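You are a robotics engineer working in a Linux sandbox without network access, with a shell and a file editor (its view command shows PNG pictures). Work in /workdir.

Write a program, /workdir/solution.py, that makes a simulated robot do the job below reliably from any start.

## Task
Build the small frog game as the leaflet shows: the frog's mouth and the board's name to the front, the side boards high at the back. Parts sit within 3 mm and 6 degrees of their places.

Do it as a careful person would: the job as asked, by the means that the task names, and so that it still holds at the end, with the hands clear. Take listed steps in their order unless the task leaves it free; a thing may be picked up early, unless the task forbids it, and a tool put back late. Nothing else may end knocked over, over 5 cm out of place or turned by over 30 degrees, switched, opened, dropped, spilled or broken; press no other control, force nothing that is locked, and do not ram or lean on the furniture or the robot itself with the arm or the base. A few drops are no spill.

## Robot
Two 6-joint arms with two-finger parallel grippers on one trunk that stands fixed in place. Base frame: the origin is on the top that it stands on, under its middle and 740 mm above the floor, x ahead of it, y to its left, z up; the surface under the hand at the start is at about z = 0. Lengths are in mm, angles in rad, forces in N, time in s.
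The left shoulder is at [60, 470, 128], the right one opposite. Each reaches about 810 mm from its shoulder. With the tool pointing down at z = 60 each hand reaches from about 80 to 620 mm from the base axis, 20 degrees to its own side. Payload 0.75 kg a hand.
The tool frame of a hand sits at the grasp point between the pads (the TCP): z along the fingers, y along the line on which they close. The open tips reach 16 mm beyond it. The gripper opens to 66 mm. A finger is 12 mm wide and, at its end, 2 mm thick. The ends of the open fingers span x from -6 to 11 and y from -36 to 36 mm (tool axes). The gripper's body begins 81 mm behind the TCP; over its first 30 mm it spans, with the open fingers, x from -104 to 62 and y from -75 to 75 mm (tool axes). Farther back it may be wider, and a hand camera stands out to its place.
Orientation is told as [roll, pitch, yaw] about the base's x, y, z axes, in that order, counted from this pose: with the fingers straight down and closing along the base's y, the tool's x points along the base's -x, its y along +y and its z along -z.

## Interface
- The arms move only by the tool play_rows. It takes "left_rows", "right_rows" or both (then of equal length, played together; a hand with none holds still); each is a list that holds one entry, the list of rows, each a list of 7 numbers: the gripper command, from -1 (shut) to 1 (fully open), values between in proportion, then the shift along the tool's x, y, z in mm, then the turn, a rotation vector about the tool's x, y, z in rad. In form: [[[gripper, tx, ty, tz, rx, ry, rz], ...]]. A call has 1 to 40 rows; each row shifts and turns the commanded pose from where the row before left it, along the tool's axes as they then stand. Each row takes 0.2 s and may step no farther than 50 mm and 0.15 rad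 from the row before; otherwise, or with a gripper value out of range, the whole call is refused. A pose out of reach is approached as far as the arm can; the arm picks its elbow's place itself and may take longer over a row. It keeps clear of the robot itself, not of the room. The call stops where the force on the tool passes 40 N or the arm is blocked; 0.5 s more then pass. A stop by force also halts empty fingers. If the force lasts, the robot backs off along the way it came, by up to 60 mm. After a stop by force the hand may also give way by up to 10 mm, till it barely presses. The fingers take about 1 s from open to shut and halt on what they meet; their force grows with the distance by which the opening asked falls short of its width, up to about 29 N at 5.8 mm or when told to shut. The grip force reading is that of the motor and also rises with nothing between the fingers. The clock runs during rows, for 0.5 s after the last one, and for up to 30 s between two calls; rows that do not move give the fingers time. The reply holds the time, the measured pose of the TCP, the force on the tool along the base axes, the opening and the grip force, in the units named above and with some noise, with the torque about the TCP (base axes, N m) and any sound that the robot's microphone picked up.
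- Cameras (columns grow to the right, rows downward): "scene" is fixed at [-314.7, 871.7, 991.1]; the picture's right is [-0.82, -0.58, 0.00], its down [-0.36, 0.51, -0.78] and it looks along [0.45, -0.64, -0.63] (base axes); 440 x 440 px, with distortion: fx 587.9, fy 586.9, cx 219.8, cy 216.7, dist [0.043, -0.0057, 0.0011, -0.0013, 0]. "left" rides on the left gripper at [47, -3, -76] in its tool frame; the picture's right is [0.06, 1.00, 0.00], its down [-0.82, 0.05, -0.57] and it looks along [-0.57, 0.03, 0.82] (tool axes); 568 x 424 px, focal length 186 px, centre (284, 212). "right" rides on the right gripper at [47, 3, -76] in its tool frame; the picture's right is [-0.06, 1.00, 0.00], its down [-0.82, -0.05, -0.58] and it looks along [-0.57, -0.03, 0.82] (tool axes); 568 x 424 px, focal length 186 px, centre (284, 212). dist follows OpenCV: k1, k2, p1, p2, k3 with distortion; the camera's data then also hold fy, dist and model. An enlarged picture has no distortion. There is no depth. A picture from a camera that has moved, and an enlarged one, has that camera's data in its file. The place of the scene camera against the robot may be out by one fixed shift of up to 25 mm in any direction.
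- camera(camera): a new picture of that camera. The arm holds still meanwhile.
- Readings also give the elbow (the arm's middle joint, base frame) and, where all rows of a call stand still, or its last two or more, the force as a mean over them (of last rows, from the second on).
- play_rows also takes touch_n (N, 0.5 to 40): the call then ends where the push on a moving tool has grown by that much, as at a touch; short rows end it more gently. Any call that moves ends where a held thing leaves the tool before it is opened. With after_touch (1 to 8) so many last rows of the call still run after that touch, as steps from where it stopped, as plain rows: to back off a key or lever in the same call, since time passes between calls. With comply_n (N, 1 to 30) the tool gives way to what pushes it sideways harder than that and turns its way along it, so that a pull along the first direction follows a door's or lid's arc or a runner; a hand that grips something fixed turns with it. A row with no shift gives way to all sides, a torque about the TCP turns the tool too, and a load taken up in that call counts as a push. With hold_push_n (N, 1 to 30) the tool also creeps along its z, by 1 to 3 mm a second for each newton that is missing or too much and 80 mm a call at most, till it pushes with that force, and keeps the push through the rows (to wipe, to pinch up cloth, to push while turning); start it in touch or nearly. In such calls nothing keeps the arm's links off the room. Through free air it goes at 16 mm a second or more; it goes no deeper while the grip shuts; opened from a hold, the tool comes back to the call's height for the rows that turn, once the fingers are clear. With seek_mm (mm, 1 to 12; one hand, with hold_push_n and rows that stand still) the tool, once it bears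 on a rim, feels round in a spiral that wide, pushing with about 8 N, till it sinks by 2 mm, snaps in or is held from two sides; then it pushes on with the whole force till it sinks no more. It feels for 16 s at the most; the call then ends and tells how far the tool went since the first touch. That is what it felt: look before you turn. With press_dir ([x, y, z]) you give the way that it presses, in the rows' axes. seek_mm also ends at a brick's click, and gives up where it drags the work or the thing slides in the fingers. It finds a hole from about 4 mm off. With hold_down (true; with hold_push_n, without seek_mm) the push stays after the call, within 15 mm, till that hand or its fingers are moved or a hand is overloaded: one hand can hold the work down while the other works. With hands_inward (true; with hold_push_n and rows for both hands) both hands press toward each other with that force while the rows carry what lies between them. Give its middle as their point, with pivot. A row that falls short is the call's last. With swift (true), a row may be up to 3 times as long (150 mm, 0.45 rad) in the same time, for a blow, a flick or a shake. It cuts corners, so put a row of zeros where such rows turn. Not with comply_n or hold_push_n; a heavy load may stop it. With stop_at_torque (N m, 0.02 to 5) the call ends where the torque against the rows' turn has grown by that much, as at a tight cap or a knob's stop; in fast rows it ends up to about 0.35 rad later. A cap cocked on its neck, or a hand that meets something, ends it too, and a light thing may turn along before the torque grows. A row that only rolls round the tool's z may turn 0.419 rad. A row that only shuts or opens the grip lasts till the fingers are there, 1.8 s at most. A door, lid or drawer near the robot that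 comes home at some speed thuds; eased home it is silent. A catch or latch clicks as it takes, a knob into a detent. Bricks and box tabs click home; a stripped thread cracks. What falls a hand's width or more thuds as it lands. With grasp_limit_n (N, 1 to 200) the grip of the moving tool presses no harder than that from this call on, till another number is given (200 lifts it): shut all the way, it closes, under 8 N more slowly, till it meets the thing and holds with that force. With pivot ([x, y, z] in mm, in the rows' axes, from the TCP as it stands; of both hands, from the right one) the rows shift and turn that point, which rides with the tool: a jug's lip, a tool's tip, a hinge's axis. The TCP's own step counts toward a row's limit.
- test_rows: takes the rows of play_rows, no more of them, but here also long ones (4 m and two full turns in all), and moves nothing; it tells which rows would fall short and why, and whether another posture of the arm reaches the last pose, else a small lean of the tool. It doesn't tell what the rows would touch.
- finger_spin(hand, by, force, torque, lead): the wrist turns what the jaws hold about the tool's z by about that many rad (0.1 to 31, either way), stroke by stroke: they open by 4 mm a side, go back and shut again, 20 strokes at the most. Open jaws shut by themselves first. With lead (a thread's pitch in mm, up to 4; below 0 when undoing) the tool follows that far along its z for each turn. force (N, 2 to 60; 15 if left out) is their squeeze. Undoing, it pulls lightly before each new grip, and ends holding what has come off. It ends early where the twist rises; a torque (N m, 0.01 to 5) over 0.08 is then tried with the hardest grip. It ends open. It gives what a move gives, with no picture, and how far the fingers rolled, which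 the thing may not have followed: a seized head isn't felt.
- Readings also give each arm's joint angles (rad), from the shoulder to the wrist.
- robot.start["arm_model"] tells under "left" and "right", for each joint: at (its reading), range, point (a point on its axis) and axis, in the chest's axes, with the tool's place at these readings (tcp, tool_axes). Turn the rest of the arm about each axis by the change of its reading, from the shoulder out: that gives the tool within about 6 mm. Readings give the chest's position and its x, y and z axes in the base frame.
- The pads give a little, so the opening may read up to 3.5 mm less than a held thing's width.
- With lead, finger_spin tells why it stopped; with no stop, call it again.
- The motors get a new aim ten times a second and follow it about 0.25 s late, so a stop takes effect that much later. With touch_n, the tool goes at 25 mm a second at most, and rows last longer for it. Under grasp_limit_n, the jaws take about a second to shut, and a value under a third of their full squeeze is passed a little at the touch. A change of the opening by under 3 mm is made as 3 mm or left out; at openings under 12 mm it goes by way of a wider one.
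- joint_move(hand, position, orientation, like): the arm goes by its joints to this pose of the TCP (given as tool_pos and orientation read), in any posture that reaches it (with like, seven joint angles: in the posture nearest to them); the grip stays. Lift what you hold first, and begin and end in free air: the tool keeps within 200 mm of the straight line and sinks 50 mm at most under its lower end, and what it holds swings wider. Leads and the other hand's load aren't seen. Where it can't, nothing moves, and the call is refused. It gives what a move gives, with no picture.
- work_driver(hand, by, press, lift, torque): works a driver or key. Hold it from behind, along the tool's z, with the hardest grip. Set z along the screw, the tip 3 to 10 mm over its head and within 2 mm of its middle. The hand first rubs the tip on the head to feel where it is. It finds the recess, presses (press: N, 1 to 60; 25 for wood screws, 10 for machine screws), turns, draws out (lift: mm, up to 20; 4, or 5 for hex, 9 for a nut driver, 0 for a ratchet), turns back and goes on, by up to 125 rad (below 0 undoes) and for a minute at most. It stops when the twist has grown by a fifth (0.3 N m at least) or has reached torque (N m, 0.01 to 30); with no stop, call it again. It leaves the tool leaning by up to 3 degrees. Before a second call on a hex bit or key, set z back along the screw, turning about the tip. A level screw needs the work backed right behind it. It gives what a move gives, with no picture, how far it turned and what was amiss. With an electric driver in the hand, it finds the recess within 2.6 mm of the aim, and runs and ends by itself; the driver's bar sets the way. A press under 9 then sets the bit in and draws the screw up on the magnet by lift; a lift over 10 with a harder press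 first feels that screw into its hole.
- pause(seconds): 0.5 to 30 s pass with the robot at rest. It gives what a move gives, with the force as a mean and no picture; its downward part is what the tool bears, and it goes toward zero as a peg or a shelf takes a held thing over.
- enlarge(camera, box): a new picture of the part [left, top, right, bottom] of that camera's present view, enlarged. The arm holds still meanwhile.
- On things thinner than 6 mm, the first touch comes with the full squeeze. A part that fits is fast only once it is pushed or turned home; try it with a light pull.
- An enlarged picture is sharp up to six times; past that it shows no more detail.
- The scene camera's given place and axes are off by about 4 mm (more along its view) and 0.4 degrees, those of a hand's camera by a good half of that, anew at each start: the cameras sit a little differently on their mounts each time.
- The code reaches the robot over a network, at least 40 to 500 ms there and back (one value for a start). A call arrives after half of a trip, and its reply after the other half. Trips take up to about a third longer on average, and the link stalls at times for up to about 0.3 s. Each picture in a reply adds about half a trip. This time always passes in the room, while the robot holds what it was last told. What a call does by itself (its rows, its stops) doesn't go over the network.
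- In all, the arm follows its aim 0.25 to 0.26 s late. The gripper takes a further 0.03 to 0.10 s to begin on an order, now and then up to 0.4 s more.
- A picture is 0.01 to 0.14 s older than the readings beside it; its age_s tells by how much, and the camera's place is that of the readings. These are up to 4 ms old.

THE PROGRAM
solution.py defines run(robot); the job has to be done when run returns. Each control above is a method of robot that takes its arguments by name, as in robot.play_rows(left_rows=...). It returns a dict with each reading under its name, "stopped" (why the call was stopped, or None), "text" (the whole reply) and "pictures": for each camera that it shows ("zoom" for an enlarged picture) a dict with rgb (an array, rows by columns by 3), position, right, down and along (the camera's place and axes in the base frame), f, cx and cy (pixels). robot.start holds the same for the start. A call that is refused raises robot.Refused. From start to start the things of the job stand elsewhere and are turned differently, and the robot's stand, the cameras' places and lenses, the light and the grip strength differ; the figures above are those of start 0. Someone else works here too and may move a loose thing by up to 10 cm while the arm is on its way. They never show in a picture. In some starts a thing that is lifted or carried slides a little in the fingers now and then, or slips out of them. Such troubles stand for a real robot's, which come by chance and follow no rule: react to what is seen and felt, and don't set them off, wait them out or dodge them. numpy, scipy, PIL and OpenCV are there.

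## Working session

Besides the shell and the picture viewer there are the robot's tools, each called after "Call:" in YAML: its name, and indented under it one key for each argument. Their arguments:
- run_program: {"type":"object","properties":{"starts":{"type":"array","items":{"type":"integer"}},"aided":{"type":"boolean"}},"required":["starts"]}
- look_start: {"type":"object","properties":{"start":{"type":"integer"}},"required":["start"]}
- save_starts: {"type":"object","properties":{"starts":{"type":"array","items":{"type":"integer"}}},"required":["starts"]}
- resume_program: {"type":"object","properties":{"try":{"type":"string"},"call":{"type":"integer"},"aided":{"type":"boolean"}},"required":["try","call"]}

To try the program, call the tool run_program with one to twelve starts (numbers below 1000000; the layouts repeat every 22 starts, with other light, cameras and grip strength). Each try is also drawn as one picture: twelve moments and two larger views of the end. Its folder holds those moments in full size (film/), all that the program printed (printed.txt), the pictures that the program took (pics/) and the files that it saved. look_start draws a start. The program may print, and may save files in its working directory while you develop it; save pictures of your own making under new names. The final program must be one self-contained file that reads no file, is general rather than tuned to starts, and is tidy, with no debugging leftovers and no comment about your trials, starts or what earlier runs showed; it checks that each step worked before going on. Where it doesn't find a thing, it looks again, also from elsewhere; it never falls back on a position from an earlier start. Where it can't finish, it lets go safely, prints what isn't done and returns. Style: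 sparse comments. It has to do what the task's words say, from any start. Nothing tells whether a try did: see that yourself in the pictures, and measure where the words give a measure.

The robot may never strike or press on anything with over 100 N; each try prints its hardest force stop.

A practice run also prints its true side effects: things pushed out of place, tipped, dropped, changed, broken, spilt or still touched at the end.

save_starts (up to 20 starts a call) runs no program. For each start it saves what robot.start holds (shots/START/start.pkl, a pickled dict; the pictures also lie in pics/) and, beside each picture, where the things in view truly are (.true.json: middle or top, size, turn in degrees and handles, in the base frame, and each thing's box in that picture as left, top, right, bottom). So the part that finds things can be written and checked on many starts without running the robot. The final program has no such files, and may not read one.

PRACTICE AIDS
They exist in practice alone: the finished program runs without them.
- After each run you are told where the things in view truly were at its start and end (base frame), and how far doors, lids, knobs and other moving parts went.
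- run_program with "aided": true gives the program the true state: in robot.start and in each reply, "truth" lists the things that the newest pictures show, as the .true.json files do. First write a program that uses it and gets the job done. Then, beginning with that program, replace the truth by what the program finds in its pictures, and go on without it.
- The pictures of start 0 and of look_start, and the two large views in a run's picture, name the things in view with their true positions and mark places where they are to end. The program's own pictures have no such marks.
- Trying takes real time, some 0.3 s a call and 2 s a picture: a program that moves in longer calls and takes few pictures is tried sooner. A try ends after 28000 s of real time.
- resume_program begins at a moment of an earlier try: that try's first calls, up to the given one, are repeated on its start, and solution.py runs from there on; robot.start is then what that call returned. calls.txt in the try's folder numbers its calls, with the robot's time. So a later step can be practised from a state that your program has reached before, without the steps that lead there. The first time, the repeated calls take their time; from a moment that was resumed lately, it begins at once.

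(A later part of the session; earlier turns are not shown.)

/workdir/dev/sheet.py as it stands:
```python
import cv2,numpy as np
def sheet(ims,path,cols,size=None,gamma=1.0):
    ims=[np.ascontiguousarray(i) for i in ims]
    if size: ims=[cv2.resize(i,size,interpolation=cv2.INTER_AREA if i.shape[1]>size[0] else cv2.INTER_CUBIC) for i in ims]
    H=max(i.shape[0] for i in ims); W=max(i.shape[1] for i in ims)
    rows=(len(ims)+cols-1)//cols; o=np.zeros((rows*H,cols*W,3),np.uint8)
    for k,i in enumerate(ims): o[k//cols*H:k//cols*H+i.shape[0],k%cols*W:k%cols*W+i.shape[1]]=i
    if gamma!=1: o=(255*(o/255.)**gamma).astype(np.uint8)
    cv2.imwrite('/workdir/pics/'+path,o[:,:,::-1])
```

```bash
cd /workdir; cat dev/truth.py; cat dev/lib.py | head -80; ls runs/036_start22; cat dev/seg.sh
```

```text
def truth_things(ts):
    out=[]
    for t in ts:
        for key,k in (('game box',BOX),('iron frog',FROG),('stand',STAND),('wheel',WHEEL),('bridge',BRIDGE),('post',POST),('name',NAME),('side',SIDE),('holder',HOLDER),('game leaflet',LEAFLET)):
            if key in t['name']:
                out.append((k,flat(*t['centre'][:2],70 if k is BOX else t['foot_top_z'][0],t['yaw']*DEG+(np.pi/2 if k is HOLDER else 0))@flat(0,5 if k is FROG else 0)))
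    return out
import glob,pickle,sys,json,time
for _f in sorted(glob.glob('/workdir/src/[a-x]_*.py')): exec(compile(open(_f).read(),_f,'exec'))
sys.path.insert(0,'/workdir/dev')
from sheet import sheet
np.set_printoptions(precision=2,suppress=True,linewidth=200)
KINDS={k.name:k for k in (BOX,FROG,STAND,WHEEL,BRIDGE,POST,NAME,SIDE,HOLDER,LEAFLET)}
def draw(view,items,others=(),s=2,gamma=1.):
    im=cv2.resize(view.rgb,None,fx=s,fy=s,interpolation=cv2.INTER_CUBIC)
    if gamma!=1: im=(255*(im/255.)**gamma).astype(np.uint8)
    for shape,T in items:
        i=visible_edges(view,shape,T,others)
        if not len(i): continue
        uv,al,n=edge_frames(view,shape,T,i); off,tr=find_edges(view,uv,al,n,2,shape.pale)
        for p,o,t in zip(uv,off,tr):
            cv2.circle(im,tuple(np.round(((p+.5)*s-.5)*8).astype(int)),8,(0,255,255) if abs(o)<1.2 and t>.2 else (255,0,255),-1,cv2.LINE_AA,3)
    return im
def crop(view,shape,T,im,s=2,pad=15):
    uv=np.clip(view.project(apply(T,shape.corners)),0,view.size); a=np.maximum(uv.min(0)-pad,0); b=np.minimum(uv.max(0)+pad,view.size)
    a,b=(a*s).astype(int),(b*s).astype(int); return im[a[1]:b[1],a[0]:b[0]]
def outline(im,view,shape,T,s=2,col=(255,255,0)):
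    m=cv2.resize(view.silhouette(shape,T),None,fx=s,fy=s,interpolation=cv2.INTER_NEAREST)
    cv2.drawContours(im,cv2.findContours(m,cv2.RETR_LIST,cv2.CHAIN_APPROX_NONE)[0],-1,col,1)
from scipy.spatial import cKDTree
def fitdims(build,P,free,data,rounds=5,reach=3,verbose=True,sig=[30,30,30,.2,.2,.2],ps=3.):
    """data: list of [views,T,others]"""
    for it in range(rounds):
        S=build(P); key=lambda s:np.hstack([s.P,s.n1+s.n2,np.abs(s.tangent)]); D=[]
        for k in free:
            S2=build({**P,k:P[k]+.01}); d,j=cKDTree(key(S2)).query(key(S)); D.append(np.where(d[:,None]<.1,(S2.P[j]-S.P)/.01,0))
        D=np.array(D); H=np.eye(len(free))/ps**2; g=np.zeros(len(free)); sh=[]
        for d in data:
            f=refine(d[0],S,d[1],spread(*sig),[d[2]]*len(d[0]),(reach,2),d[1]); d[1]=T=f.T; sh.append(f.share)
            Hh=np.zeros((6+len(free),)*2); Hh[:6,:6]=np.diag(1/np.array(sig)**2); gg=np.zeros(6+len(free))
            for v in d[0]:
                i=visible_edges(v,S,T,d[2])
                if not len(i): continue
                uv,al,n=edge_frames(v,S,T,i); e,tr=find_edges(v,uv,al,n,reach); C=inverse(v.T)@T; Q=apply(C,S.P[i]); xy=Q[:,:2]/Q[:,2:]
                pull=np.column_stack([n,-np.sum(n*xy,1)])*v.f/Q[:,2:]@C[:3,:3]
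                J=np.hstack([pull,np.cross(S.P[i],pull),np.einsum('knj,nj->nk',D[:,i],pull)]); w=tr/(1+(e/(reach*.4))**2/2)**2
                Hh+=J.T@(J*w[:,None]); gg+=J.T@(w*e)
            K=Hh[6:,:6]@np.linalg.inv(Hh[:6,:6]); H+=Hh[6:,6:]-K@Hh[:6,6:]; g+=gg[6:]-K@gg[:6]
        dx=np.linalg.solve(H,g)
        for k,x in zip(free,dx): P[k]+=float(np.clip(x,-1.5,1.5))
    sd=np.sqrt(np.diag(np.linalg.inv(H)))
    if verbose: print('share',np.round(np.percentile(sh,[0,50,100]),2),' '.join(f'{k}={P[k]:.2f}({s:.2f})' for k,s in zip(free,sd)))
    return build(P)
ALL=pickle.load(open('/workdir/dev/truth.pkl','rb'))
exec(open('/workdir/dev/truth.py').read())
def fitto(i,w,h): k=min(w/i.shape[1],h/i.shape[0]); return cv2.resize(i,None,fx=k,fy=k,interpolation=cv2.INTER_AREA)
def fitsheet(data,S,name='a.png',cols=3,size=500,gamma=.7):
    sheet([fitto(crop(d[0][0],S,d[1],draw(d[0][0],[(S,d[1])],d[2],gamma=gamma)),size,size*.75) for d in data],name,cols)
class FakeRobot:
    def __init__(s,n): s.start=pickle.load(open(f'/workdir/shots/{n}/start.pkl','rb'))
def runlog(run):
    L=pickle.load(open(sorted(glob.glob(f'/workdir/runs/{run}*/log.pkl'),key=len)[0],'rb'))
    return L
_SH={}
def unpack(e):
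    v=View(cv2.imdecode(e['png'],1),e['f'],e['centre'],e['T'])
    oth=[]
    for solids,T,m in e['others']:
        key=np.vstack(solids).round(2).tobytes()
        if key not in _SH: _SH[key]=Shape(solids,spacing=30)
        oth.append((_SH[key],T,m))
    return v,oth
def entry(e):
    vs=[unpack(x) for x in e['views']]
    return [v for v,_ in vs],KINDS.get(e['kind']),[o for _,o in vs]
def show(run,ids,name='a.png',cols=2,s=1.3,gamma=.75,cropped=False):
    L=runlog(run); ims=[]
    for i in ids:
        vs,k,oths=entry(L[i])
        for v,oth in zip(vs,oths):
            im=draw(v,[(k.shape,L[i]['fit'])] if k else [],oth,s=s,gamma=gamma)
            if cropped: im=fitto(crop(v,k.shape,L[i]['fit'],im,s=s,pad=25),500,400)
            im=np.ascontiguousarray(im); cv2.putText(im,f"{i} {L[i]['share']:.2f}",(4,16),0,.55,(255,255,255),2); ims.append(im)
    sheet(ims,name,cols)
def state(run,n):
    d=pickle.loads(pickle.load(open(sorted(glob.glob(f'/workdir/runs/{run}*/states.pkl'),key=len)[0],'rb'))[n])
    class R: start=d['start']; Refused=ValueError
calls.txt
film
film.png
log.pkl
log.txt
pics
printed.txt
solution.py
states.pkl
#!/bin/bash
# seg.sh RUN FROM TO : log lines between these calls
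awk -v a=$2 -v b=$3 '{n=substr($1,2,length($1)-2)+0} n>=a && n<=b' /workdir/runs/$1/log.txt | sed -E 's/ +/ /g; s/\[ /[/g; s/ \]/]/g' | cut -c1-${4:-170}
```

```bash
cd /workdir; for r in runs/036_start*; do echo "== $r"; grep -E "TROUBLE|BLOCKED|STOP|SQUARE|PROP|inspected paddle" $r/log.txt | cut -c1-150; done
```

```text
== runs/036_start22
[154]  inspected paddle wheel off -0.1 turned -9.7 [([183.0, 65.0, 103.0], -84.0, 9)]
[166] TROUBLE the bridge has shifted in the hand t 453
[288] STOP stopped in row 11 (right hand): the held thing left the tool; the commanded pose is now the measured one [291.7, 466.9, 271.3] [105.5, -159
[288] TROUBLE stopped in row 11 (right hand): the held thing left the tool; the commanded pose is now the measured one t 726
[310] TROUBLE the post has shifted in the hand t 780
[338] STOP stopped in row 8 (right hand): the held thing left the tool; the commanded pose is now the measured one [295.1, 467.1, 269.1] [316.6, -249.
[338] TROUBLE stopped in row 8 (right hand): the held thing left the tool; the commanded pose is now the measured one t 832
[452] TROUBLE not found: post t 1330
[456] TROUBLE no way to bring the post to its seat t 1347
[799]   BLOCKED
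[800] TROUBLE the side board won't go in t 2136
[860] SQUARE post
[889]  inspected paddle wheel off -0.7 turned -9.3 [([183.0, 65.0, 103.0], -84.0, 9)]
[889] PROP paddle wheel
[901]  inspected paddle wheel off -1.1 turned -2.1 [([182.0, 65.0, 103.0], -83.0, 3)]
== runs/036_start26
[189]  inspected paddle wheel off -0.8 turned 4.2 [([273.0, 93.0, 103.0], 4.0, 1)]
[563]  inspected paddle wheel off -0.3 turned -2.9 [([273.0, 93.0, 103.0], 4.0, 3)]
== runs/036_start27
[82] STOP stopped in row 11 (right hand): the held thing left the tool; the commanded pose is now the measured one [298.0, 475.1, 274.4] [270.6, -485.
[82] TROUBLE stopped in row 11 (right hand): the held thing left the tool; the commanded pose is now the measured one t 269
[137]  inspected paddle wheel off -1.2 turned -9.9 [([237.0, -13.0, 103.0], 89.0, 9)]
[291] TROUBLE the left arm fell short t 633
[456]  inspected paddle wheel off -0.9 turned -9.7 [([237.0, -13.0, 103.0], 89.0, 9)]
[456] PROP paddle wheel
[468]  inspected paddle wheel off -0.7 turned 1.7 [([236.0, -13.0, 103.0], 89.0, 2)]
== runs/036_start28
[125]  inspected paddle wheel off -0.4 turned -0.4 [([284.0, -69.0, 103.0], -163.0, 0)]
[439] SQUARE post
[466]  inspected paddle wheel off -0.6 turned -5.1 [([284.0, -69.0, 103.0], -163.0, 5)]
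[466] PROP paddle wheel
[478]  inspected paddle wheel off -0.3 turned -0.8 [([284.0, -69.0, 103.0], -163.0, 3)]
== runs/036_start29
[82] STOP stopped in row 11 (right hand): the held thing left the tool; the commanded pose is now the measured one [294.5, 470.0, 271.4] [240.5, -189.
[82] TROUBLE stopped in row 11 (right hand): the held thing left the tool; the commanded pose is now the measured one t 277
[185]  inspected paddle wheel off 1.0 turned -9.3 [([288.0, 21.0, 103.0], 92.0, 9)]
[374] TROUBLE the left arm fell short t 797
[538]  inspected paddle wheel off 0.8 turned -9.4 [([288.0, 21.0, 103.0], 92.0, 9)]
[538] PROP paddle wheel
[549]  inspected paddle wheel off 0.7 turned -2.8 [([287.0, 21.0, 103.0], 93.0, 2)]
== runs/036_start31
[172]   BLOCKED
[173] TROUBLE the paddle wheel won't go in t 444
[179] TROUBLE the paddle wheel has shifted in the hand t 455
[201]  inspected paddle wheel off 0.4 turned -8.9 [([294.0, -18.0, 103.0], 88.0, 9)]
[215] TROUBLE the bridge has shifted in the hand t 510
[537]   BLOCKED
[538] TROUBLE the side board won't go in t 1094
[609]  inspected paddle wheel off -0.5 turned -9.2 [([294.0, -17.0, 103.0], 88.0, 9)]
[609] PROP paddle wheel
[625]  inspected paddle wheel off -0.3 turned -3.0 [([293.0, -17.0, 103.0], 89.0, 2)]
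== runs/036_start32
[158]  inspected paddle wheel off -1.7 turned -9.6 [([268.0, 36.0, 103.0], -93.0, 9)]
[338] TROUBLE the name board isn't where it was t 699
[522]  inspected paddle wheel off -2.0 turned -9.6 [([268.0, 36.0, 103.0], -93.0, 9)]
[522] SQUARE paddle wheel
[534] PROP paddle wheel
[546]  inspected paddle wheel off 0.6 turned 4.5 [([267.0, 33.0, 103.0], -92.0, 2)]
== runs/036_start33
[139]  inspected paddle wheel off 2.0 turned -0.8 [([284.0, 27.0, 103.0], -89.0, 0)]
[315]   BLOCKED
[316] TROUBLE the post won't go in t 665
[322] TROUBLE the post has shifted in the hand t 676
[343] TROUBLE the name board isn't where it was t 715
[369] TROUBLE the left arm fell short t 910
[460] TROUBLE the side board isn't where it was t 1091
[543]  inspected paddle wheel off 1.5 turned -3.4 [([284.0, 27.0, 103.0], -89.0, 3)]
== runs/036_start34
[154]  inspected paddle wheel off 1.8 turned -3.9 [([250.0, 29.0, 103.0], -87.0, 0)]
[268] TROUBLE the post has shifted in the hand t 658
[541]  inspected paddle wheel off 1.7 turned -9.8 [([250.0, 29.0, 103.0], -87.0, 9)]
[541] SQUARE paddle wheel
[553] PROP paddle wheel
[566]  inspected paddle wheel off 3.0 turned -2.5 [([249.0, 30.0, 103.0], -87.0, 88)]
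[566] SQUARE paddle wheel
[578] PROP paddle wheel
[592]  inspected paddle wheel off -0.0 turned -3.2 [([249.0, 27.0, 103.0], -87.0, 88)]
== runs/036_start35
[1] TROUBLE the left arm fell short t 1
[168]  inspected paddle wheel off -1.1 turned 8.2 [([289.0, 15.0, 103.0], 88.0, 9)]
[494] SQUARE post
[529]  inspected paddle wheel off -1.1 turned 8.9 [([289.0, 15.0, 103.0], 88.0, 9)]
[529] PROP paddle wheel
[540]  inspected paddle wheel off -1.0 turned 9.0 [([289.0, 15.0, 103.0], 88.0, 9)]
[540] PROP paddle wheel
[552]  inspected paddle wheel off -1.6 turned 2.3 [([289.0, 15.0, 103.0], 88.0, 2)]
[552] SQUARE paddle wheel
[562] PROP paddle wheel
[573]  inspected paddle wheel off 0.7 turned 9.2 [([290.0, 13.0, 103.0], 88.0, 9)]
[573] PROP paddle wheel
[585]  inspected paddle wheel off 0.4 turned 2.2 [([289.0, 13.0, 103.0], 88.0, 4)]
== runs/036_start37
[1] TROUBLE the left arm fell short t 1
[63] STOP stopped in row 9 (right hand): the held thing left the tool; the commanded pose is now the measured one [292.9, 470.6, 270.2] [278.3, -352.0
[63] TROUBLE stopped in row 9 (right hand): the held thing left the tool; the commanded pose is now the measured one t 212
[141]  inspected paddle wheel off -0.6 turned -9.6 [([281.0, -34.0, 103.0], -93.0, 9)]
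[477]  inspected paddle wheel off -1.4 turned -9.5 [([281.0, -34.0, 103.0], -93.0, 9)]
[477] PROP paddle wheel
[488]  inspected paddle wheel off -1.4 turned -1.7 [([280.0, -34.0, 103.0], -93.0, 2)]
== runs/036_start40
[1] TROUBLE the left arm fell short t 1
[107] TROUBLE the mill stand was missed t 280
[113] TROUBLE the mill stand isn't where it was t 286
[171]  inspected paddle wheel off -1.5 turned 9.6 [([277.0, 3.0, 103.0], -86.0, 9)]
[524] SQUARE post
[561]  inspected paddle wheel off -1.2 turned 8.2 [([277.0, 3.0, 103.0], -86.0, 9)]
[561] PROP paddle wheel
[573]  inspected paddle wheel off -0.8 turned 3.0 [([276.0, 3.0, 103.0], -86.0, 9)]
```

```bash
cd /workdir; cat > dev/check.py <<'E'
"""check.py RUN... : deviations of the true end poses (END line of aided logs), or of pasted 'truly, at the end' lines on stdin."""
import sys,re,glob,numpy as np
S={'frog':[(0,7,100,0,360)],'stand':[(0,-65,92,0,180)],'wheel':[(0,-65,103,0,180)],'bridge':[(x,-60,89,0,180) for x in (92,-92)],
   'post':[(x,y,105,0,90) for x in (143,-143) for y in (118,-118)],'name':[(0,118,124,0,360)],'side':[(x,0,104,90,360) for x in (143,-143)]}
def check(ts):
    b=next(t for t in ts if 'game box' in t[0]); a=np.radians(b[2]); R=np.array([[np.cos(a),np.sin(a)],[-np.sin(a),np.cos(a)]]); out=[]; n=0
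    for name,c,yaw,tilt in ts:
        k=next((k for k in S if (' '+k) in name and 'game' not in name and 'holder' not in name),None)
        if not k: continue
        n+=1; p=np.r_[R@(np.array(c[:2])-b[1][:2]),c[2]]; s=min(S[k],key=lambda s:np.linalg.norm(p-s[:3]))
        d=np.linalg.norm(p-s[:3]); dy=(yaw-b[2]-s[3]+s[4]/2)%s[4]-s[4]/2
        out.append((k,d,dy,tilt))
    worst=max(out,key=lambda o:o[1]); wy=max(out,key=lambda o:abs(o[2])); wt=max(out,key=lambda o:o[3])
    return f'{n} parts; worst shift {worst[0]} {worst[1]:.1f}; yaw {wy[0]} {wy[2]:.0f}; tilt {wt[0]} {wt[3]} | '+' '.join(f'{k[:2]}{d:.1f}' for k,d,_,_ in out)
if sys.argv[1:]:
    for r in sorted(f for a in sys.argv[1:] for f in glob.glob(f'/workdir/runs/{a}*/log.txt')):
        l=[x for x in open(r) if ' END ' in x][0]; print(r.split('/')[-2],check(eval(l.split(' END ')[1])))
else:
    for l in sys.stdin:
        ts=[(n.strip(),eval(c),float(y),0) for n,c,y in re.findall(r'([a-z ]+) middle (\[.*?\]), turned (-?[\d.]+)',l)]
        if ts: print(check(ts))
E
python dev/check.py 036; for s in 35 37 40; do dev/seg.sh 036_start$s 0 4; done; dev/seg.sh 036_start27 280 296; dev/seg.sh 036_start29 368 378; dev/seg.sh 036_start33 364 373
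```

```text
036_start22 12 parts; worst shift side 1.6; yaw post 0; tilt wheel 3 | po0.7 po1.3 po0.4 po0.6 na1.3 si1.1 si1.6 fr0.9 st0.5 wh1.2 br0.9 br1.3
036_start26 12 parts; worst shift frog 2.1; yaw post -2; tilt wheel 3 | po0.7 po0.3 po0.5 po0.7 na0.4 si1.2 si1.2 fr2.1 st1.0 wh1.0 br0.6 br0.4
036_start27 12 parts; worst shift side 1.8; yaw post -4; tilt wheel 2 | po0.5 po0.5 po0.5 po0.5 na1.1 si1.8 si0.5 fr1.3 st0.1 wh0.9 br0.4 br0.6
036_start28 12 parts; worst shift frog 2.5; yaw post -2; tilt wheel 3 | po0.4 po1.2 po1.0 po1.0 na0.5 si2.4 si2.1 fr2.5 st0.2 wh0.8 br0.7 br0.5
036_start29 12 parts; worst shift frog 2.1; yaw post -1; tilt wheel 2 | po0.5 po0.6 po0.5 po0.6 na0.2 si0.5 si1.5 fr2.1 st0.6 wh1.2 br0.8 br0.1
036_start31 12 parts; worst shift side 3.0; yaw post 1; tilt wheel 2 | po1.9 po1.5 po1.0 po2.3 na0.9 si1.3 si3.0 fr1.0 st1.1 wh1.6 br1.6 br1.6
036_start32 12 parts; worst shift side 2.8; yaw post 3; tilt wheel 2 | po0.2 po1.3 po1.0 po0.9 na0.9 si2.8 si1.5 fr1.6 st1.3 wh1.1 br0.9 br0.3
036_start33 12 parts; worst shift frog 2.0; yaw post 2; tilt wheel 3 | po1.0 po1.1 po0.5 po1.1 na0.9 si0.5 si0.5 fr2.0 st0.1 wh1.5 br0.4 br0.4
036_start34 12 parts; worst shift frog 2.6; yaw post -3; tilt wheel 88 | po1.0 po0.7 po0.4 po1.5 na1.2 si1.9 si1.9 fr2.6 st1.8 wh1.2 br1.5 br1.0
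036_start35 12 parts; worst shift frog 1.6; yaw post 5; tilt wheel 4 | po0.9 po1.0 po0.8 po0.1 na0.1 si1.4 si1.3 fr1.6 st0.7 wh1.1 br1.0 br0.9
036_start37 12 parts; worst shift frog 2.1; yaw post 3; tilt wheel 2 | po0.6 po0.5 po0.8 po1.4 na0.2 si1.3 si1.3 fr2.1 st1.0 wh1.4 br0.8 br0.1
036_start40 12 parts; worst shift wheel 2.2; yaw post -2; tilt wheel 9 | po0.9 po1.2 po1.3 po0.7 na0.7 si1.9 si2.1 fr0.5 st1.3 wh2.2 br0.6 br0.9
[1] TROUBLE the left arm fell short t 1
[3] grip left 66.0 -> 65.9
 [3.9 11.5 7.7 2.2 1.7 3.5]]
 [5.3 11.8 6.6 2.4 1.8 4.1]]
[1] TROUBLE the left arm fell short t 1
[3] grip left 66.0 -> 66.1
 [2.4 11.7 8.6 2.1 2. 4.2]]
 [4.9 9.8 6.1 2.3 2. 4.2]]
[1] TROUBLE the left arm fell short t 1
[3] grip left 66.0 -> 66.0
 [2.7 10.9 8.2 2. 1.6 4.1]]
 [4.2 10.7 8.8 2. 2.1 4.1]]
[280] #87 inspect post share 0.96 n 131 moved [0.5 -0.3 0.4] [0. 0. -0.4] | vs truth [-5.3 -0.9 0.4] [0. 0. 0.]
[280] inspected post off 0.0 turned -0.4 [([181.0, -156.0, 105.0], 89.0, 0)]
[280] PLAN name board left from [176.7 315.8 7.6] to [412.6 -15.8 70.] tilt 28 cost 5.1 t 597
[281] travel right [290.1 -469.9 270.] off [-1.7 0.4 -5.1] [-0.8 -1.1 -0.4]
[282] travel left [88.5 297.1 146.1] off [-1. -8.2 -2.8] [-1.1 -0.7 0.2]
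[283] #88 sight_standing name board share 0.96 n 104 moved [-0.9 -1.1 -0.2] [-0.8 -0. -0.2] | vs truth [-7.1 -0.2 1.4] [-0.1 -0.1 0.6]
[286] settle 0.7/2.0
[287] settle 1.2/1.5
[288] grip left 0 -> 5.1
[291] TROUBLE the left arm fell short t 633
[294] grip right 49.8 -> 49.8
[294] PLAN name board left from [427.9 -8.7 145.2] to [412.6 -15.8 70.] tilt 26 cost 6.9 t 636
[295] travel left [413.2 41.3 245.4] off [1.4 3.2 5.3] [-0.4 -0.5 0.2]
[296] travel right [241.7 -17.3 286.4] off [-9.5 -2.9 1.3] [0.2 0.2 -1.]
[369] settle 1.6/2.0
[370] settle 1.5/1.5
[371] grip left 0 -> 5.3
[374] TROUBLE the left arm fell short t 797
[377] grip right 50.1 -> 50.1
[377] PLAN name board left from [458.7 17.6 142.2] to [467. 28.5 70.] tilt 25 cost 9.0 t 800
[378] travel left [465.3 62.1 251.1] off [-4.2 -3.8 6.6] [-0.2 -0.7 -0.8]
[365] settle 1.2/1.5
[366] grip left 0 -> 5.4
[369] TROUBLE the left arm fell short t 910
[372] grip right 61.9 -> 62.1
[372] PLAN name board left from [460.6 25. 146.9] to [472.7 26.2 70.] tilt 35 cost 9.5 t 913
[373] travel left [472.6 29.2 251.] off [-5.5 -3. 4.5] [-0. -0.6 -0.6]
```

```bash
cd /workdir; dev/seg.sh 036_start34 541 580 200; echo; dev/seg.sh 036_start40 561 580 200 | grep -v END; echo; dev/seg.sh 036_start35 529 586 200 | grep -v END; head -12 runs/036_start35/calls.txt | cut -c1-250
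```

```text
[541] #159 inspect paddle wheel share 0.94 n 136 moved [1.6 -2.2 0.3] [-9.8 0.5 0.2] | vs truth [0.1 -0.3 1.6] [-9.8 0.5 0.5]
[541] inspected paddle wheel off 1.7 turned -9.8 [([250.0, 29.0, 103.0], -87.0, 9)]
[541] SQUARE paddle wheel
[542] travel left [237. 25.9 167.3] off [1.2 -0.2 4.1] [0.3 0.5 0.7]
[543] #160 sight_box box share 0.99 n 137 moved [0.3 0.1 -0.] [0. 0.1 0.1] | vs truth [-0.9 -1.8 -0.] [0. 0.1 0.4]
[546] settle 0.3/2.0
[547] settle 0.9/1.5
[548] grip left 0 -> 29.0
[550] settle 1.3/0.8
[552] grip left 42 -> 42.1
[553] PROP paddle wheel
[554] travel left [238.2 24.3 167.5] off [-0.3 -0.4 -0.3] [0.4 -0.2 0.3]
[555] #161 sight_box box share 1.00 n 133 moved [0.4 0.1 -0.4] [0.1 0.1 0.] | vs truth [-0.8 -1.8 -0.4] [0.1 0.1 0.3]
[558] settle 1.3/2.0
[560] settle 1.3/1.5
[562] grip left 50 -> 50.6
[565] #162 sight_box box share 0.98 n 132 moved [-0. -0. 0.2] [0. 0. 0.] | vs truth [-1.2 -2. 0.2] [0. 0. 0.4]
[566] #163 inspect paddle wheel share 0.82 n 168 moved [3.1 0.6 0.2] [-2.5 -0.3 0.3] | vs truth [0.4 1.7 0.5] [-2.5 -0.3 0.6]
[566] inspected paddle wheel off 3.0 turned -2.5 [([249.0, 30.0, 103.0], -87.0, 88)]
[566] SQUARE paddle wheel
[567] travel left [245.2 27.7 168.2] off [-1.7 2.9 -2.6] [-0.5 -0.1 -0.5]
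[568] #164 sight_box box share 0.97 n 153 moved [0.3 0.2 0.] [0.1 -0. 0.] | vs truth [-0.9 -1.8 0.] [0.1 -0. 0.3]
[570] settle 1.3/2.0
[572] settle 1.4/1.5
[573] grip left 0 -> 29.2
[575] settle 0.7/0.8
[577] grip left 42 -> 42.1
[578] PROP paddle wheel
[579] travel left [238.1 24.2 167.5] off [-1.7 -2.3 -2.2] [0.1 -0.4 0.3]
[580] #165 sight_box box share 0.98 n 129 moved [0. 0.2 -0.1] [0. 0. 0.] | vs truth [-1.1 -1.8 -0.1] [0. 0. 0.3]

[561] #160 inspect paddle wheel share 0.77 n 161 moved [-1.2 2. -1.4] [8.2 -0.1 -0.1] | vs truth [-3.2 1.2 -0.1] [8.2 -0.1 0.1]
[561] inspected paddle wheel off -1.2 turned 8.2 [([277.0, 3.0, 103.0], -86.0, 9)]
[561] PROP paddle wheel
[562] travel left [266.2 1.8 167.5] off [1.7 -1.3 5.1] [0.1 0.4 0.3]
[563] #161 sight_box box share 0.96 n 136 moved [-0.1 -0.1 -0.6] [-0.1 0.1 -0.] | vs truth [-2.9 -2. -0.6] [-0.1 0.1 0.1]
[565] settle 0.8/2.0
[567] settle 1.3/1.5
[569] grip left 50 -> 49.7
[572] #162 sight_box box share 0.97 n 150 moved [0.1 -0. 0.3] [-0. -0.1 0.] | vs truth [-2.7 -1.9 0.3] [-0. -0.1 0.2]
[573] #163 inspect paddle wheel share 0.72 n 168 moved [-1. -1.6 -0.9] [3. 0.6 0.1] | vs truth [-3. -1.4 0.4] [3. 0.6 0.2]
[573] inspected paddle wheel off -0.8 turned 3.0 [([276.0, 3.0, 103.0], -86.0, 9)]
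[574] travel left [289.8 469.9 270.] off [-6.5 5.2 -6.9] [1.2 -0.7 0.2]
[574] left [-15. 10. 3. 53. 21. 6. -1035. -648. -4543. -3. 2. 2. -123. 403. 204. 0. -4. -2. -1. 0. 0. 0. 0. 0. 0.] [[-39.4 2. 17. 15.9 -20.3 -40.8]
[574] right [-21. -7. -4. 76. -1. 40. -1715. 3342. -1731. 1. -5. -2. 26. -579. -778. 5. 10. -1. 0. 0. 0. 0. 0. 0. 0.] [[1.4 -4.5 3. -0. -12.1 1.5]

[529] #159 inspect paddle wheel share 0.87 n 180 moved [-1.1 2.7 -0.8] [8.9 0.1 0.] | vs truth [5.4 3.1 0.5] [8.9 0.1 -0.2]
[529] inspected paddle wheel off -1.1 turned 8.9 [([289.0, 15.0, 103.0], 88.0, 9)]
[529] PROP paddle wheel
[530] travel left [279. 6.4 167.5] off [0.5 -2. 1.5] [-0.2 0.1 -0.2]
[531] #160 sight_box box share 0.97 n 125 moved [0. 0. -0.] [0.2 0. 0.] | vs truth [5.1 -0.7 -0.] [0.2 0. -0.2]
[533] settle 0.9/2.0
[534] settle 1.1/1.5
[536] grip left 50 -> 49.8
[539] #161 sight_box box share 0.95 n 142 moved [0.3 0.3 -0.1] [0.1 -0. 0.] | vs truth [5.3 -0.4 -0.1] [0.1 -0. -0.2]
[540] #162 inspect paddle wheel share 0.85 n 140 moved [-1.1 2. -0.7] [9. 0.7 -0.] | vs truth [5.3 2.4 0.6] [9. 0.7 -0.3]
[540] inspected paddle wheel off -1.0 turned 9.0 [([289.0, 15.0, 103.0], 88.0, 9)]
[540] PROP paddle wheel
[541] travel left [279. 6.4 167.5] off [0.3 0.7 -0.2] [-0. -0. 0.]
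[542] #163 sight_box box share 0.99 n 132 moved [0.2 -0. -0.1] [0.1 -0. 0.] | vs truth [5.2 -0.7 -0.1] [0.1 -0. -0.2]
[545] settle 0.8/2.0
[546] settle 0.8/1.5
[548] grip left 50 -> 49.8
[551] #164 sight_box box share 0.97 n 148 moved [-0.2 0. -0.2] [0. 0. 0.] | vs truth [4.8 -0.7 -0.2] [0. 0. -0.2]
[552] #165 inspect paddle wheel share 0.83 n 162 moved [-1.5 -0.1 -0.6] [2.3 -0.7 0.1] | vs truth [5. 0.3 -0.3] [2.3 -0.7 -0.1]
[552] inspected paddle wheel off -1.6 turned 2.3 [([289.0, 15.0, 103.0], 88.0, 2)]
[552] SQUARE paddle wheel
[553] travel left [286.4 7.8 168.2] off [-1.3 -0.1 -1.2] [-0.1 -0.1 0.1]
[554] #166 sight_box box share 0.94 n 137 moved [0.2 -0. -0.] [0.1 0. 0.] | vs truth [5.2 -0.7 -0.] [0.1 0. -0.2]
[556] settle 1.7/2.0
[557] settle 1.4/1.5
[558] grip left 0 -> 27.9
[559] settle 0.3/0.8
[561] grip left 42 -> 41.9
[562] PROP paddle wheel
[563] travel left [279. 6.4 167.5] off [-2. -1.1 -2.7] [0.1 -0.3 0.1]
[564] #167 sight_box box share 0.99 n 126 moved [-0.1 0.1 0.1] [0.1 -0. 0.] | vs truth [4.9 -0.6 0.1] [0.1 -0. -0.2]
[566] settle 1.2/2.0
[567] settle 0.7/1.5
[569] grip left 50 -> 49.8
[572] #168 sight_box box share 0.97 n 147 moved [0.2 -0. -0.1] [0.1 -0. 0.] | vs truth [5.2 -0.8 -0.1] [0.1 -0. -0.2]
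[573] #169 inspect paddle wheel share 0.85 n 164 moved [0.5 2.4 -1.] [9.2 0.6 0.2] | vs truth [5. 1.7 0.3] [9.2 0.6 0.]
[573] inspected paddle wheel off 0.7 turned 9.2 [([290.0, 13.0, 103.0], 88.0, 9)]
[573] PROP paddle wheel
[574] travel left [279. 6.4 167.5] off [-0.3 0.9 -0.] [-0.2 -0.1 -0.1]
[575] #170 sight_box box share 0.98 n 131 moved [0.1 0.1 0.1] [0.1 -0.1 -0.] | vs truth [5.2 -0.6 0.1] [0.1 -0.1 -0.2]
[578] settle 0.8/2.0
[579] settle 1.2/1.5
[581] grip left 50 -> 50.0
[584] #171 sight_box box share 0.96 n 139 moved [0.2 -0.2 0.1] [0. -0. -0.] | vs truth [5.3 -0.9 0.1] [0. -0. -0.2]
[585] #172 inspect paddle wheel share 0.82 n 188 moved [0.1 -0.4 -0.5] [2.2 0.9 0.2] | vs truth [4.6 -0.1 -0.2] [2.2 0.9 -0.]
[585] inspected paddle wheel off 0.4 turned 2.2 [([289.0, 13.0, 103.0], 88.0, 4)]
[586] travel left [290. 470. 270.] off [-2.7 3.3 -7.4] [1.4 -0.7 0.1]
[586] left [10. -2. -0. -56. -5. -9. -745. -818. 200. 1. 0. 0. 366. 132. -830. -0. 0. 0. -1. 0. 0. 0. 0. 0. 0.] [[-33.3 10.5 3.1 17.4 -11.1 -34.9]
[586] right [20. -1. 4. -83. 10. -27. 804. 1051. 2617. -6. 4. 2. -177. -20. -698. -2. -2. 0. 0. 0. 0. 0. 0. 0. 0.] [[10.3 -8.8 15.9 -2.3 -20. 9.7]
1 0.9 s play_rows
2 1.8 s play_rows
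3 2.6 s play_rows
4 3.6 s play_rows
5 4.5 s play_rows
6 8.4 s play_rows
7 10.2 s play_rows
8 14.1 s play_rows
9 14.2 s camera
10 20.3 s camera
11 23.4 s play_rows
12 23.7 s camera
```

```bash
cd /workdir; ls -l --time-style=full-iso runs/035_start3/log.txt runs/036_start*/log.txt runs/036_start*/solution.py | awk '{print $7,$9}' | cut -c1-8,19-; for r in runs/036_start*; do tail -4 $r/log.txt | grep -oE "(left|right).*\[\[.*" | sed -E 's/\[[^[]*\] \[\[/ /' | tr '\n' '|'; echo; done
```

```text
06:04:54 runs/035_start3/log.txt
06:49:54 runs/036_start22/log.txt
06:06:03 runs/036_start22/solution.py
06:36:48 runs/036_start26/log.txt
06:06:20 runs/036_start26/solution.py
06:28:22 runs/036_start27/log.txt
06:06:02 runs/036_start27/solution.py
06:26:37 runs/036_start28/log.txt
06:06:02 runs/036_start28/solution.py
06:30:45 runs/036_start29/log.txt
06:06:21 runs/036_start29/solution.py
06:33:35 runs/036_start31/log.txt
06:06:13 runs/036_start31/solution.py
06:35:57 runs/036_start32/log.txt
06:06:03 runs/036_start32/solution.py
06:37:12 runs/036_start33/log.txt
06:06:11 runs/036_start33/solution.py
06:32:15 runs/036_start34/log.txt
06:06:12 runs/036_start34/solution.py
06:31:24 runs/036_start35/log.txt
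06:06:21 runs/036_start35/solution.py
06:30:02 runs/036_start37/log.txt
06:06:23 runs/036_start37/solution.py
06:29:49 runs/036_start40/log.txt
06:06:11 runs/036_start40/solution.py
left    9.8 -12.2  22.8   8.1 -21.4  -8.2]|right  16.  -1.   6.8 -9.4 -5.6 11. ]|
left    1.7 -12.8  27.1   1.  -27.8  -4.3]|right   3.3 -0.4 -3.4 -2.6 -7.6  6.5]|
left    1.1  -8.   12.4  -1.3 -19.6 -16.2]|right   8.1  5.1 -3.5 -1.6 -3.7  8.9]|
left  -12.2 -12.   39.7  -3.1 -35.7 -26.5]|right   -4.1  -9.1  18.4  -4.5 -25.1  -0. ]|
left  -13.8 -18.   32.7   0.2 -29.9 -24.5]|right   14.4  10.3 -18.4 -15.6   7.7  11.5]|
left   -5.  -30.6  52.8   3.6 -35.8 -14.3]|right   11.8   1.3  17.2   2.7 -30.2  14.8]|
left   -3.  -15.4  37.6   3.5 -34.9 -11.6]|right  -10.2  -2.1  14.5   1.  -20.2  -8.1]|
left   -6.7 -16.2  35.4   4.  -29.7 -14.1]|right   -6.  -18.5  23.3   1.1 -12.9  -7.1]|
left    2.3 -11.9  25.5   3.1 -24.6  -0.1]|right   -0.4  -9.8  15.5  -7.8 -20.   -1.1]|
left  -33.3  10.5   3.1  17.4 -11.1 -34.9]|right   10.3  -8.8  15.9  -2.3 -20.    9.7]|
left  -39.7   8.9   1.   28.7  -9.1 -44.3]|right  -0.2 -6.   7.7 -8.  -9.  -2.3]|
left  -39.4   2.   17.   15.9 -20.3 -40.8]|right    1.4  -4.5   3.   -0.  -12.1   1.5]|
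```

```bash
cd /workdir; dev/seg.sh 036_start22 276 350 190 | grep -vE "settle|travel"
```

```text
[277] #88 sight_box box share 0.88 n 286 moved [-0. 0. 0.2] [-0.1 0. -0.] | vs truth [-0.7 2.3 0.2] [-0.1 0. 0.4]
[278] #89 inspect post share 0.94 n 188 moved [-0.3 -0.2 0.2] [0.1 0.1 0.] | vs truth [-3. 0.8 0.2] [0.1 0.1 0.5]
[278] inspected post off -0.0 turned 0.0 [([347.0, 229.0, 105.0], -83.0, 0)]
[278] PLAN post right from [55.5 -306.2 -0.4] to [235.9 3.7 70.] tilt 15 cost 11.0 stop lean 0 t 696
[281] #90 sight_standing post share 0.96 n 131 moved [-0.2 -1.2 0.1] [0. 0.3 0.] | vs truth [6.4 -1.6 -0.3] [0.1 0.6 0.8]
[286] grip right 0 -> 25.1
[288] STOP stopped in row 11 (right hand): the held thing left the tool; the commanded pose is now the measured one [291.7, 466.9, 271.3] [105.5, -159.7, 201.3] 38.2 0.0
[288] TROUBLE stopped in row 11 (right hand): the held thing left the tool; the commanded pose is now the measured one t 726
[290] grip left 50.2 -> 50.2
[292] grip right 66.0 -> 65.5
[292] SCAN [103.1 -148.6 154.2] ['post']
[294] #91 tile right [147.3 -138.1 308.5] [('grooved corner post', [30.0, -294.0, 13.0], -41.0, 90), ('brass paddle wheel', [183.0, 65.0, 103.0], -84.0, 9)]
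[294] lead post share 0.58 n 103 fill 0.89 [52.7 -277. -0.] | vs truth [27.7 -6. -0.] [-0.1 0. 1.3]
[296] #92 tile right [99.3 -326.3 225.8] [('grooved corner post', [30.0, -294.0, 13.0], -41.0, 90), ('brass paddle wheel', [183.0, 65.0, 103.0], -84.0, 9)]
[296] lead post share 0.95 n 340 fill 0.82 [61.2 -269.6 13.8] | vs truth [38.9 -7.6 13.8] [0.2 -91.6 0.5]
[296] lead post share 0.95 n 340 fill 0.82 [61.2 -269.6 13.6] | vs truth [38.9 -7.5 13.6] [0.2 -91.4 0.5]
[298] #93 tile right [31.1 -235.2 198.1] [('grooved corner post', [30.0, -294.0, 13.0], -41.0, 90), ('brass paddle wheel', [183.0, 65.0, 103.0], -84.0, 9)]
[298] ADMIT post share 0.77 n 256 fill 0.74 [60.2 -271.4 10.1] | vs truth [-36.9 8. 10.1] [2.8 93.7 5.5]
[298] PLAN post right from [396.9 -269.8 -0.1] to [113.8 201.6 70.] tilt 40 cost 13.0 t 751
[300] #94 sight_standing post share 0.86 n 253 moved [-0.3 -1.3 -0.9] [-0.4 -0.4 -0.1] | vs truth [5.8 2.6 -1.] [-0.1 -0. 0.8]
[306] grip right 0 -> 24.9
[309] #95 sight_box box share 0.95 n 62 moved [1. 0.3 -0.7] [0.1 0.3 -0.] | vs truth [0.3 2.6 -0.7] [0.1 0.3 0.4]
[310] #96 sight_held post share 0.84 n 191 moved [-1.3 11.5 -5.5] [18.3 -0.1 0.6] | vs truth [1.8 11.4 3.6] [18.5 -1.1 0.1]
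[310] TROUBLE the post has shifted in the hand t 780
[312] grip left 62.2 -> 62.1
[313] PLAN post right from [114.4 215.9 118.9] to [384.7 -51.9 70.] tilt 40 cost 1.7 t 786
[315] #97 sight_box box share 0.94 n 89 moved [-0.2 -0.6 -0.6] [-0.1 -0.1 -0.1] | vs truth [-0.7 1.7 -0.6] [-0.1 -0.1 0.3]
[316] #98 sight_held post share 0.88 n 195 moved [0. 2.5 -2.1] [3. 0.2 -1.] | vs truth [-3.5 6. 0.6] [2.6 0.8 0.6]
[318] #99 sight_box box share 1.00 n 92 moved [-0.5 0.2 0.4] [-0.2 -0.1 -0.1] | vs truth [-1.1 2.2 0.4] [-0.2 -0.1 0.3]
[319] #100 sight_held post share 0.86 n 195 moved [-0.1 0.1 0.2] [0.1 0.1 0.] | vs truth [-2.8 4.8 0.1] [0.3 0.1 1.1]
[324] lower 11 at [0.1 0.5 10.6] [0.1 0.1 -0.1] F [1. 0.4 1.6] w 24.9
[325] lower -4 at [-0.3 1. -0.4] [0.4 0.1 -0.1] F [-1.2 0.7 9.4] w 24.9
[327] grip right 38 -> 37.8
[329] #101 sight_box box share 0.96 n 150 moved [-0.2 -0.3 0.3] [-0. -0.1 -0.] | vs truth [-1. 1.8 0.3] [-0. -0.1 0.3]
[330] #102 inspect post share 0.95 n 208 moved [-0.2 0.7 -0.8] [-0.2 0. 0.1] | vs truth [-3.1 4.2 -0.8] [-0.2 0. 0.4]
[330] inspected post off -0.0 turned 0.1 [([381.0, -55.0, 105.0], 7.0, 0)]
[330] PLAN post right from [301.6 -346.5 0.] to [113.6 201.8 70.] tilt 40 cost 13.4 t 811
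[332] #103 sight_standing post share 0.89 n 220 moved [0.2 1.2 -1.1] [-0.3 -0.1 0.2] | vs truth [4.1 -5.8 -1.1] [0.2 -0.2 0.9]
[336] grip right 0 -> 24.9
[338] STOP stopped in row 8 (right hand): the held thing left the tool; the commanded pose is now the measured one [295.1, 467.1, 269.1] [316.6, -249.3, 170.8] 62.1 0.0
[338] TROUBLE stopped in row 8 (right hand): the held thing left the tool; the commanded pose is now the measured one t 832
[340] grip left 66.0 -> 65.9
[342] grip right 66.0 -> 65.9
[342] SCAN [319.8 -254.4 123.] ['post']
[344] #104 tile right [331.2 -261.7 317.3] [('grooved corner post', [228.0, -326.0, 13.0], -65.0, 90), ('grooved corner post', [30.0, -294.0, 13.0], -41.0, 90), ('brass paddle wheel', [183.0
[344] lead post share 0.60 n 312 fill 0.44 [254.7 -315.5 -0.5] | vs truth [28.6 -1.7 -0.5] [-0.8 -0.1 -0.1]
[344] lead post share 0.53 n 107 fill 0.54 [342.7 -72. 25.] | vs truth [-40.1 -12.2 -45.] [23.9 83.2 22.6]
[346] #105 tile right [289.1 -376.3 222.9] [('grooved corner post', [228.0, -326.0, 13.0], -65.0, 90), ('grooved corner post', [30.0, -294.0, 13.0], -41.0, 90), ('brass paddle wheel', [183.0
[346] lead post share 0.61 n 372 fill 0.37 [254.2 -316.3 15.5] | vs truth [-27.8 2.3 15.5] [-0.6 92. -0.8]
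[348] #106 tile right [219.4 -278.3 206.] [('grooved corner post', [228.0, -326.0, 13.0], -65.0, 90), ('grooved corner post', [30.0, -294.0, 13.0], -41.0, 90), ('brass paddle wheel', [183.0,
[348] lead post share 0.53 n 328 fill 0.26 [215.9 -333.8 14.4] | vs truth [-14.3 -1.9 14.4] [0.1 90.7 0.9]
[348] lead post share 0.53 n 356 fill 0.34 [260.2 -312.2 15.5] | vs truth [-35. 1.1 15.5] [-1.7 95.1 1.9]
```

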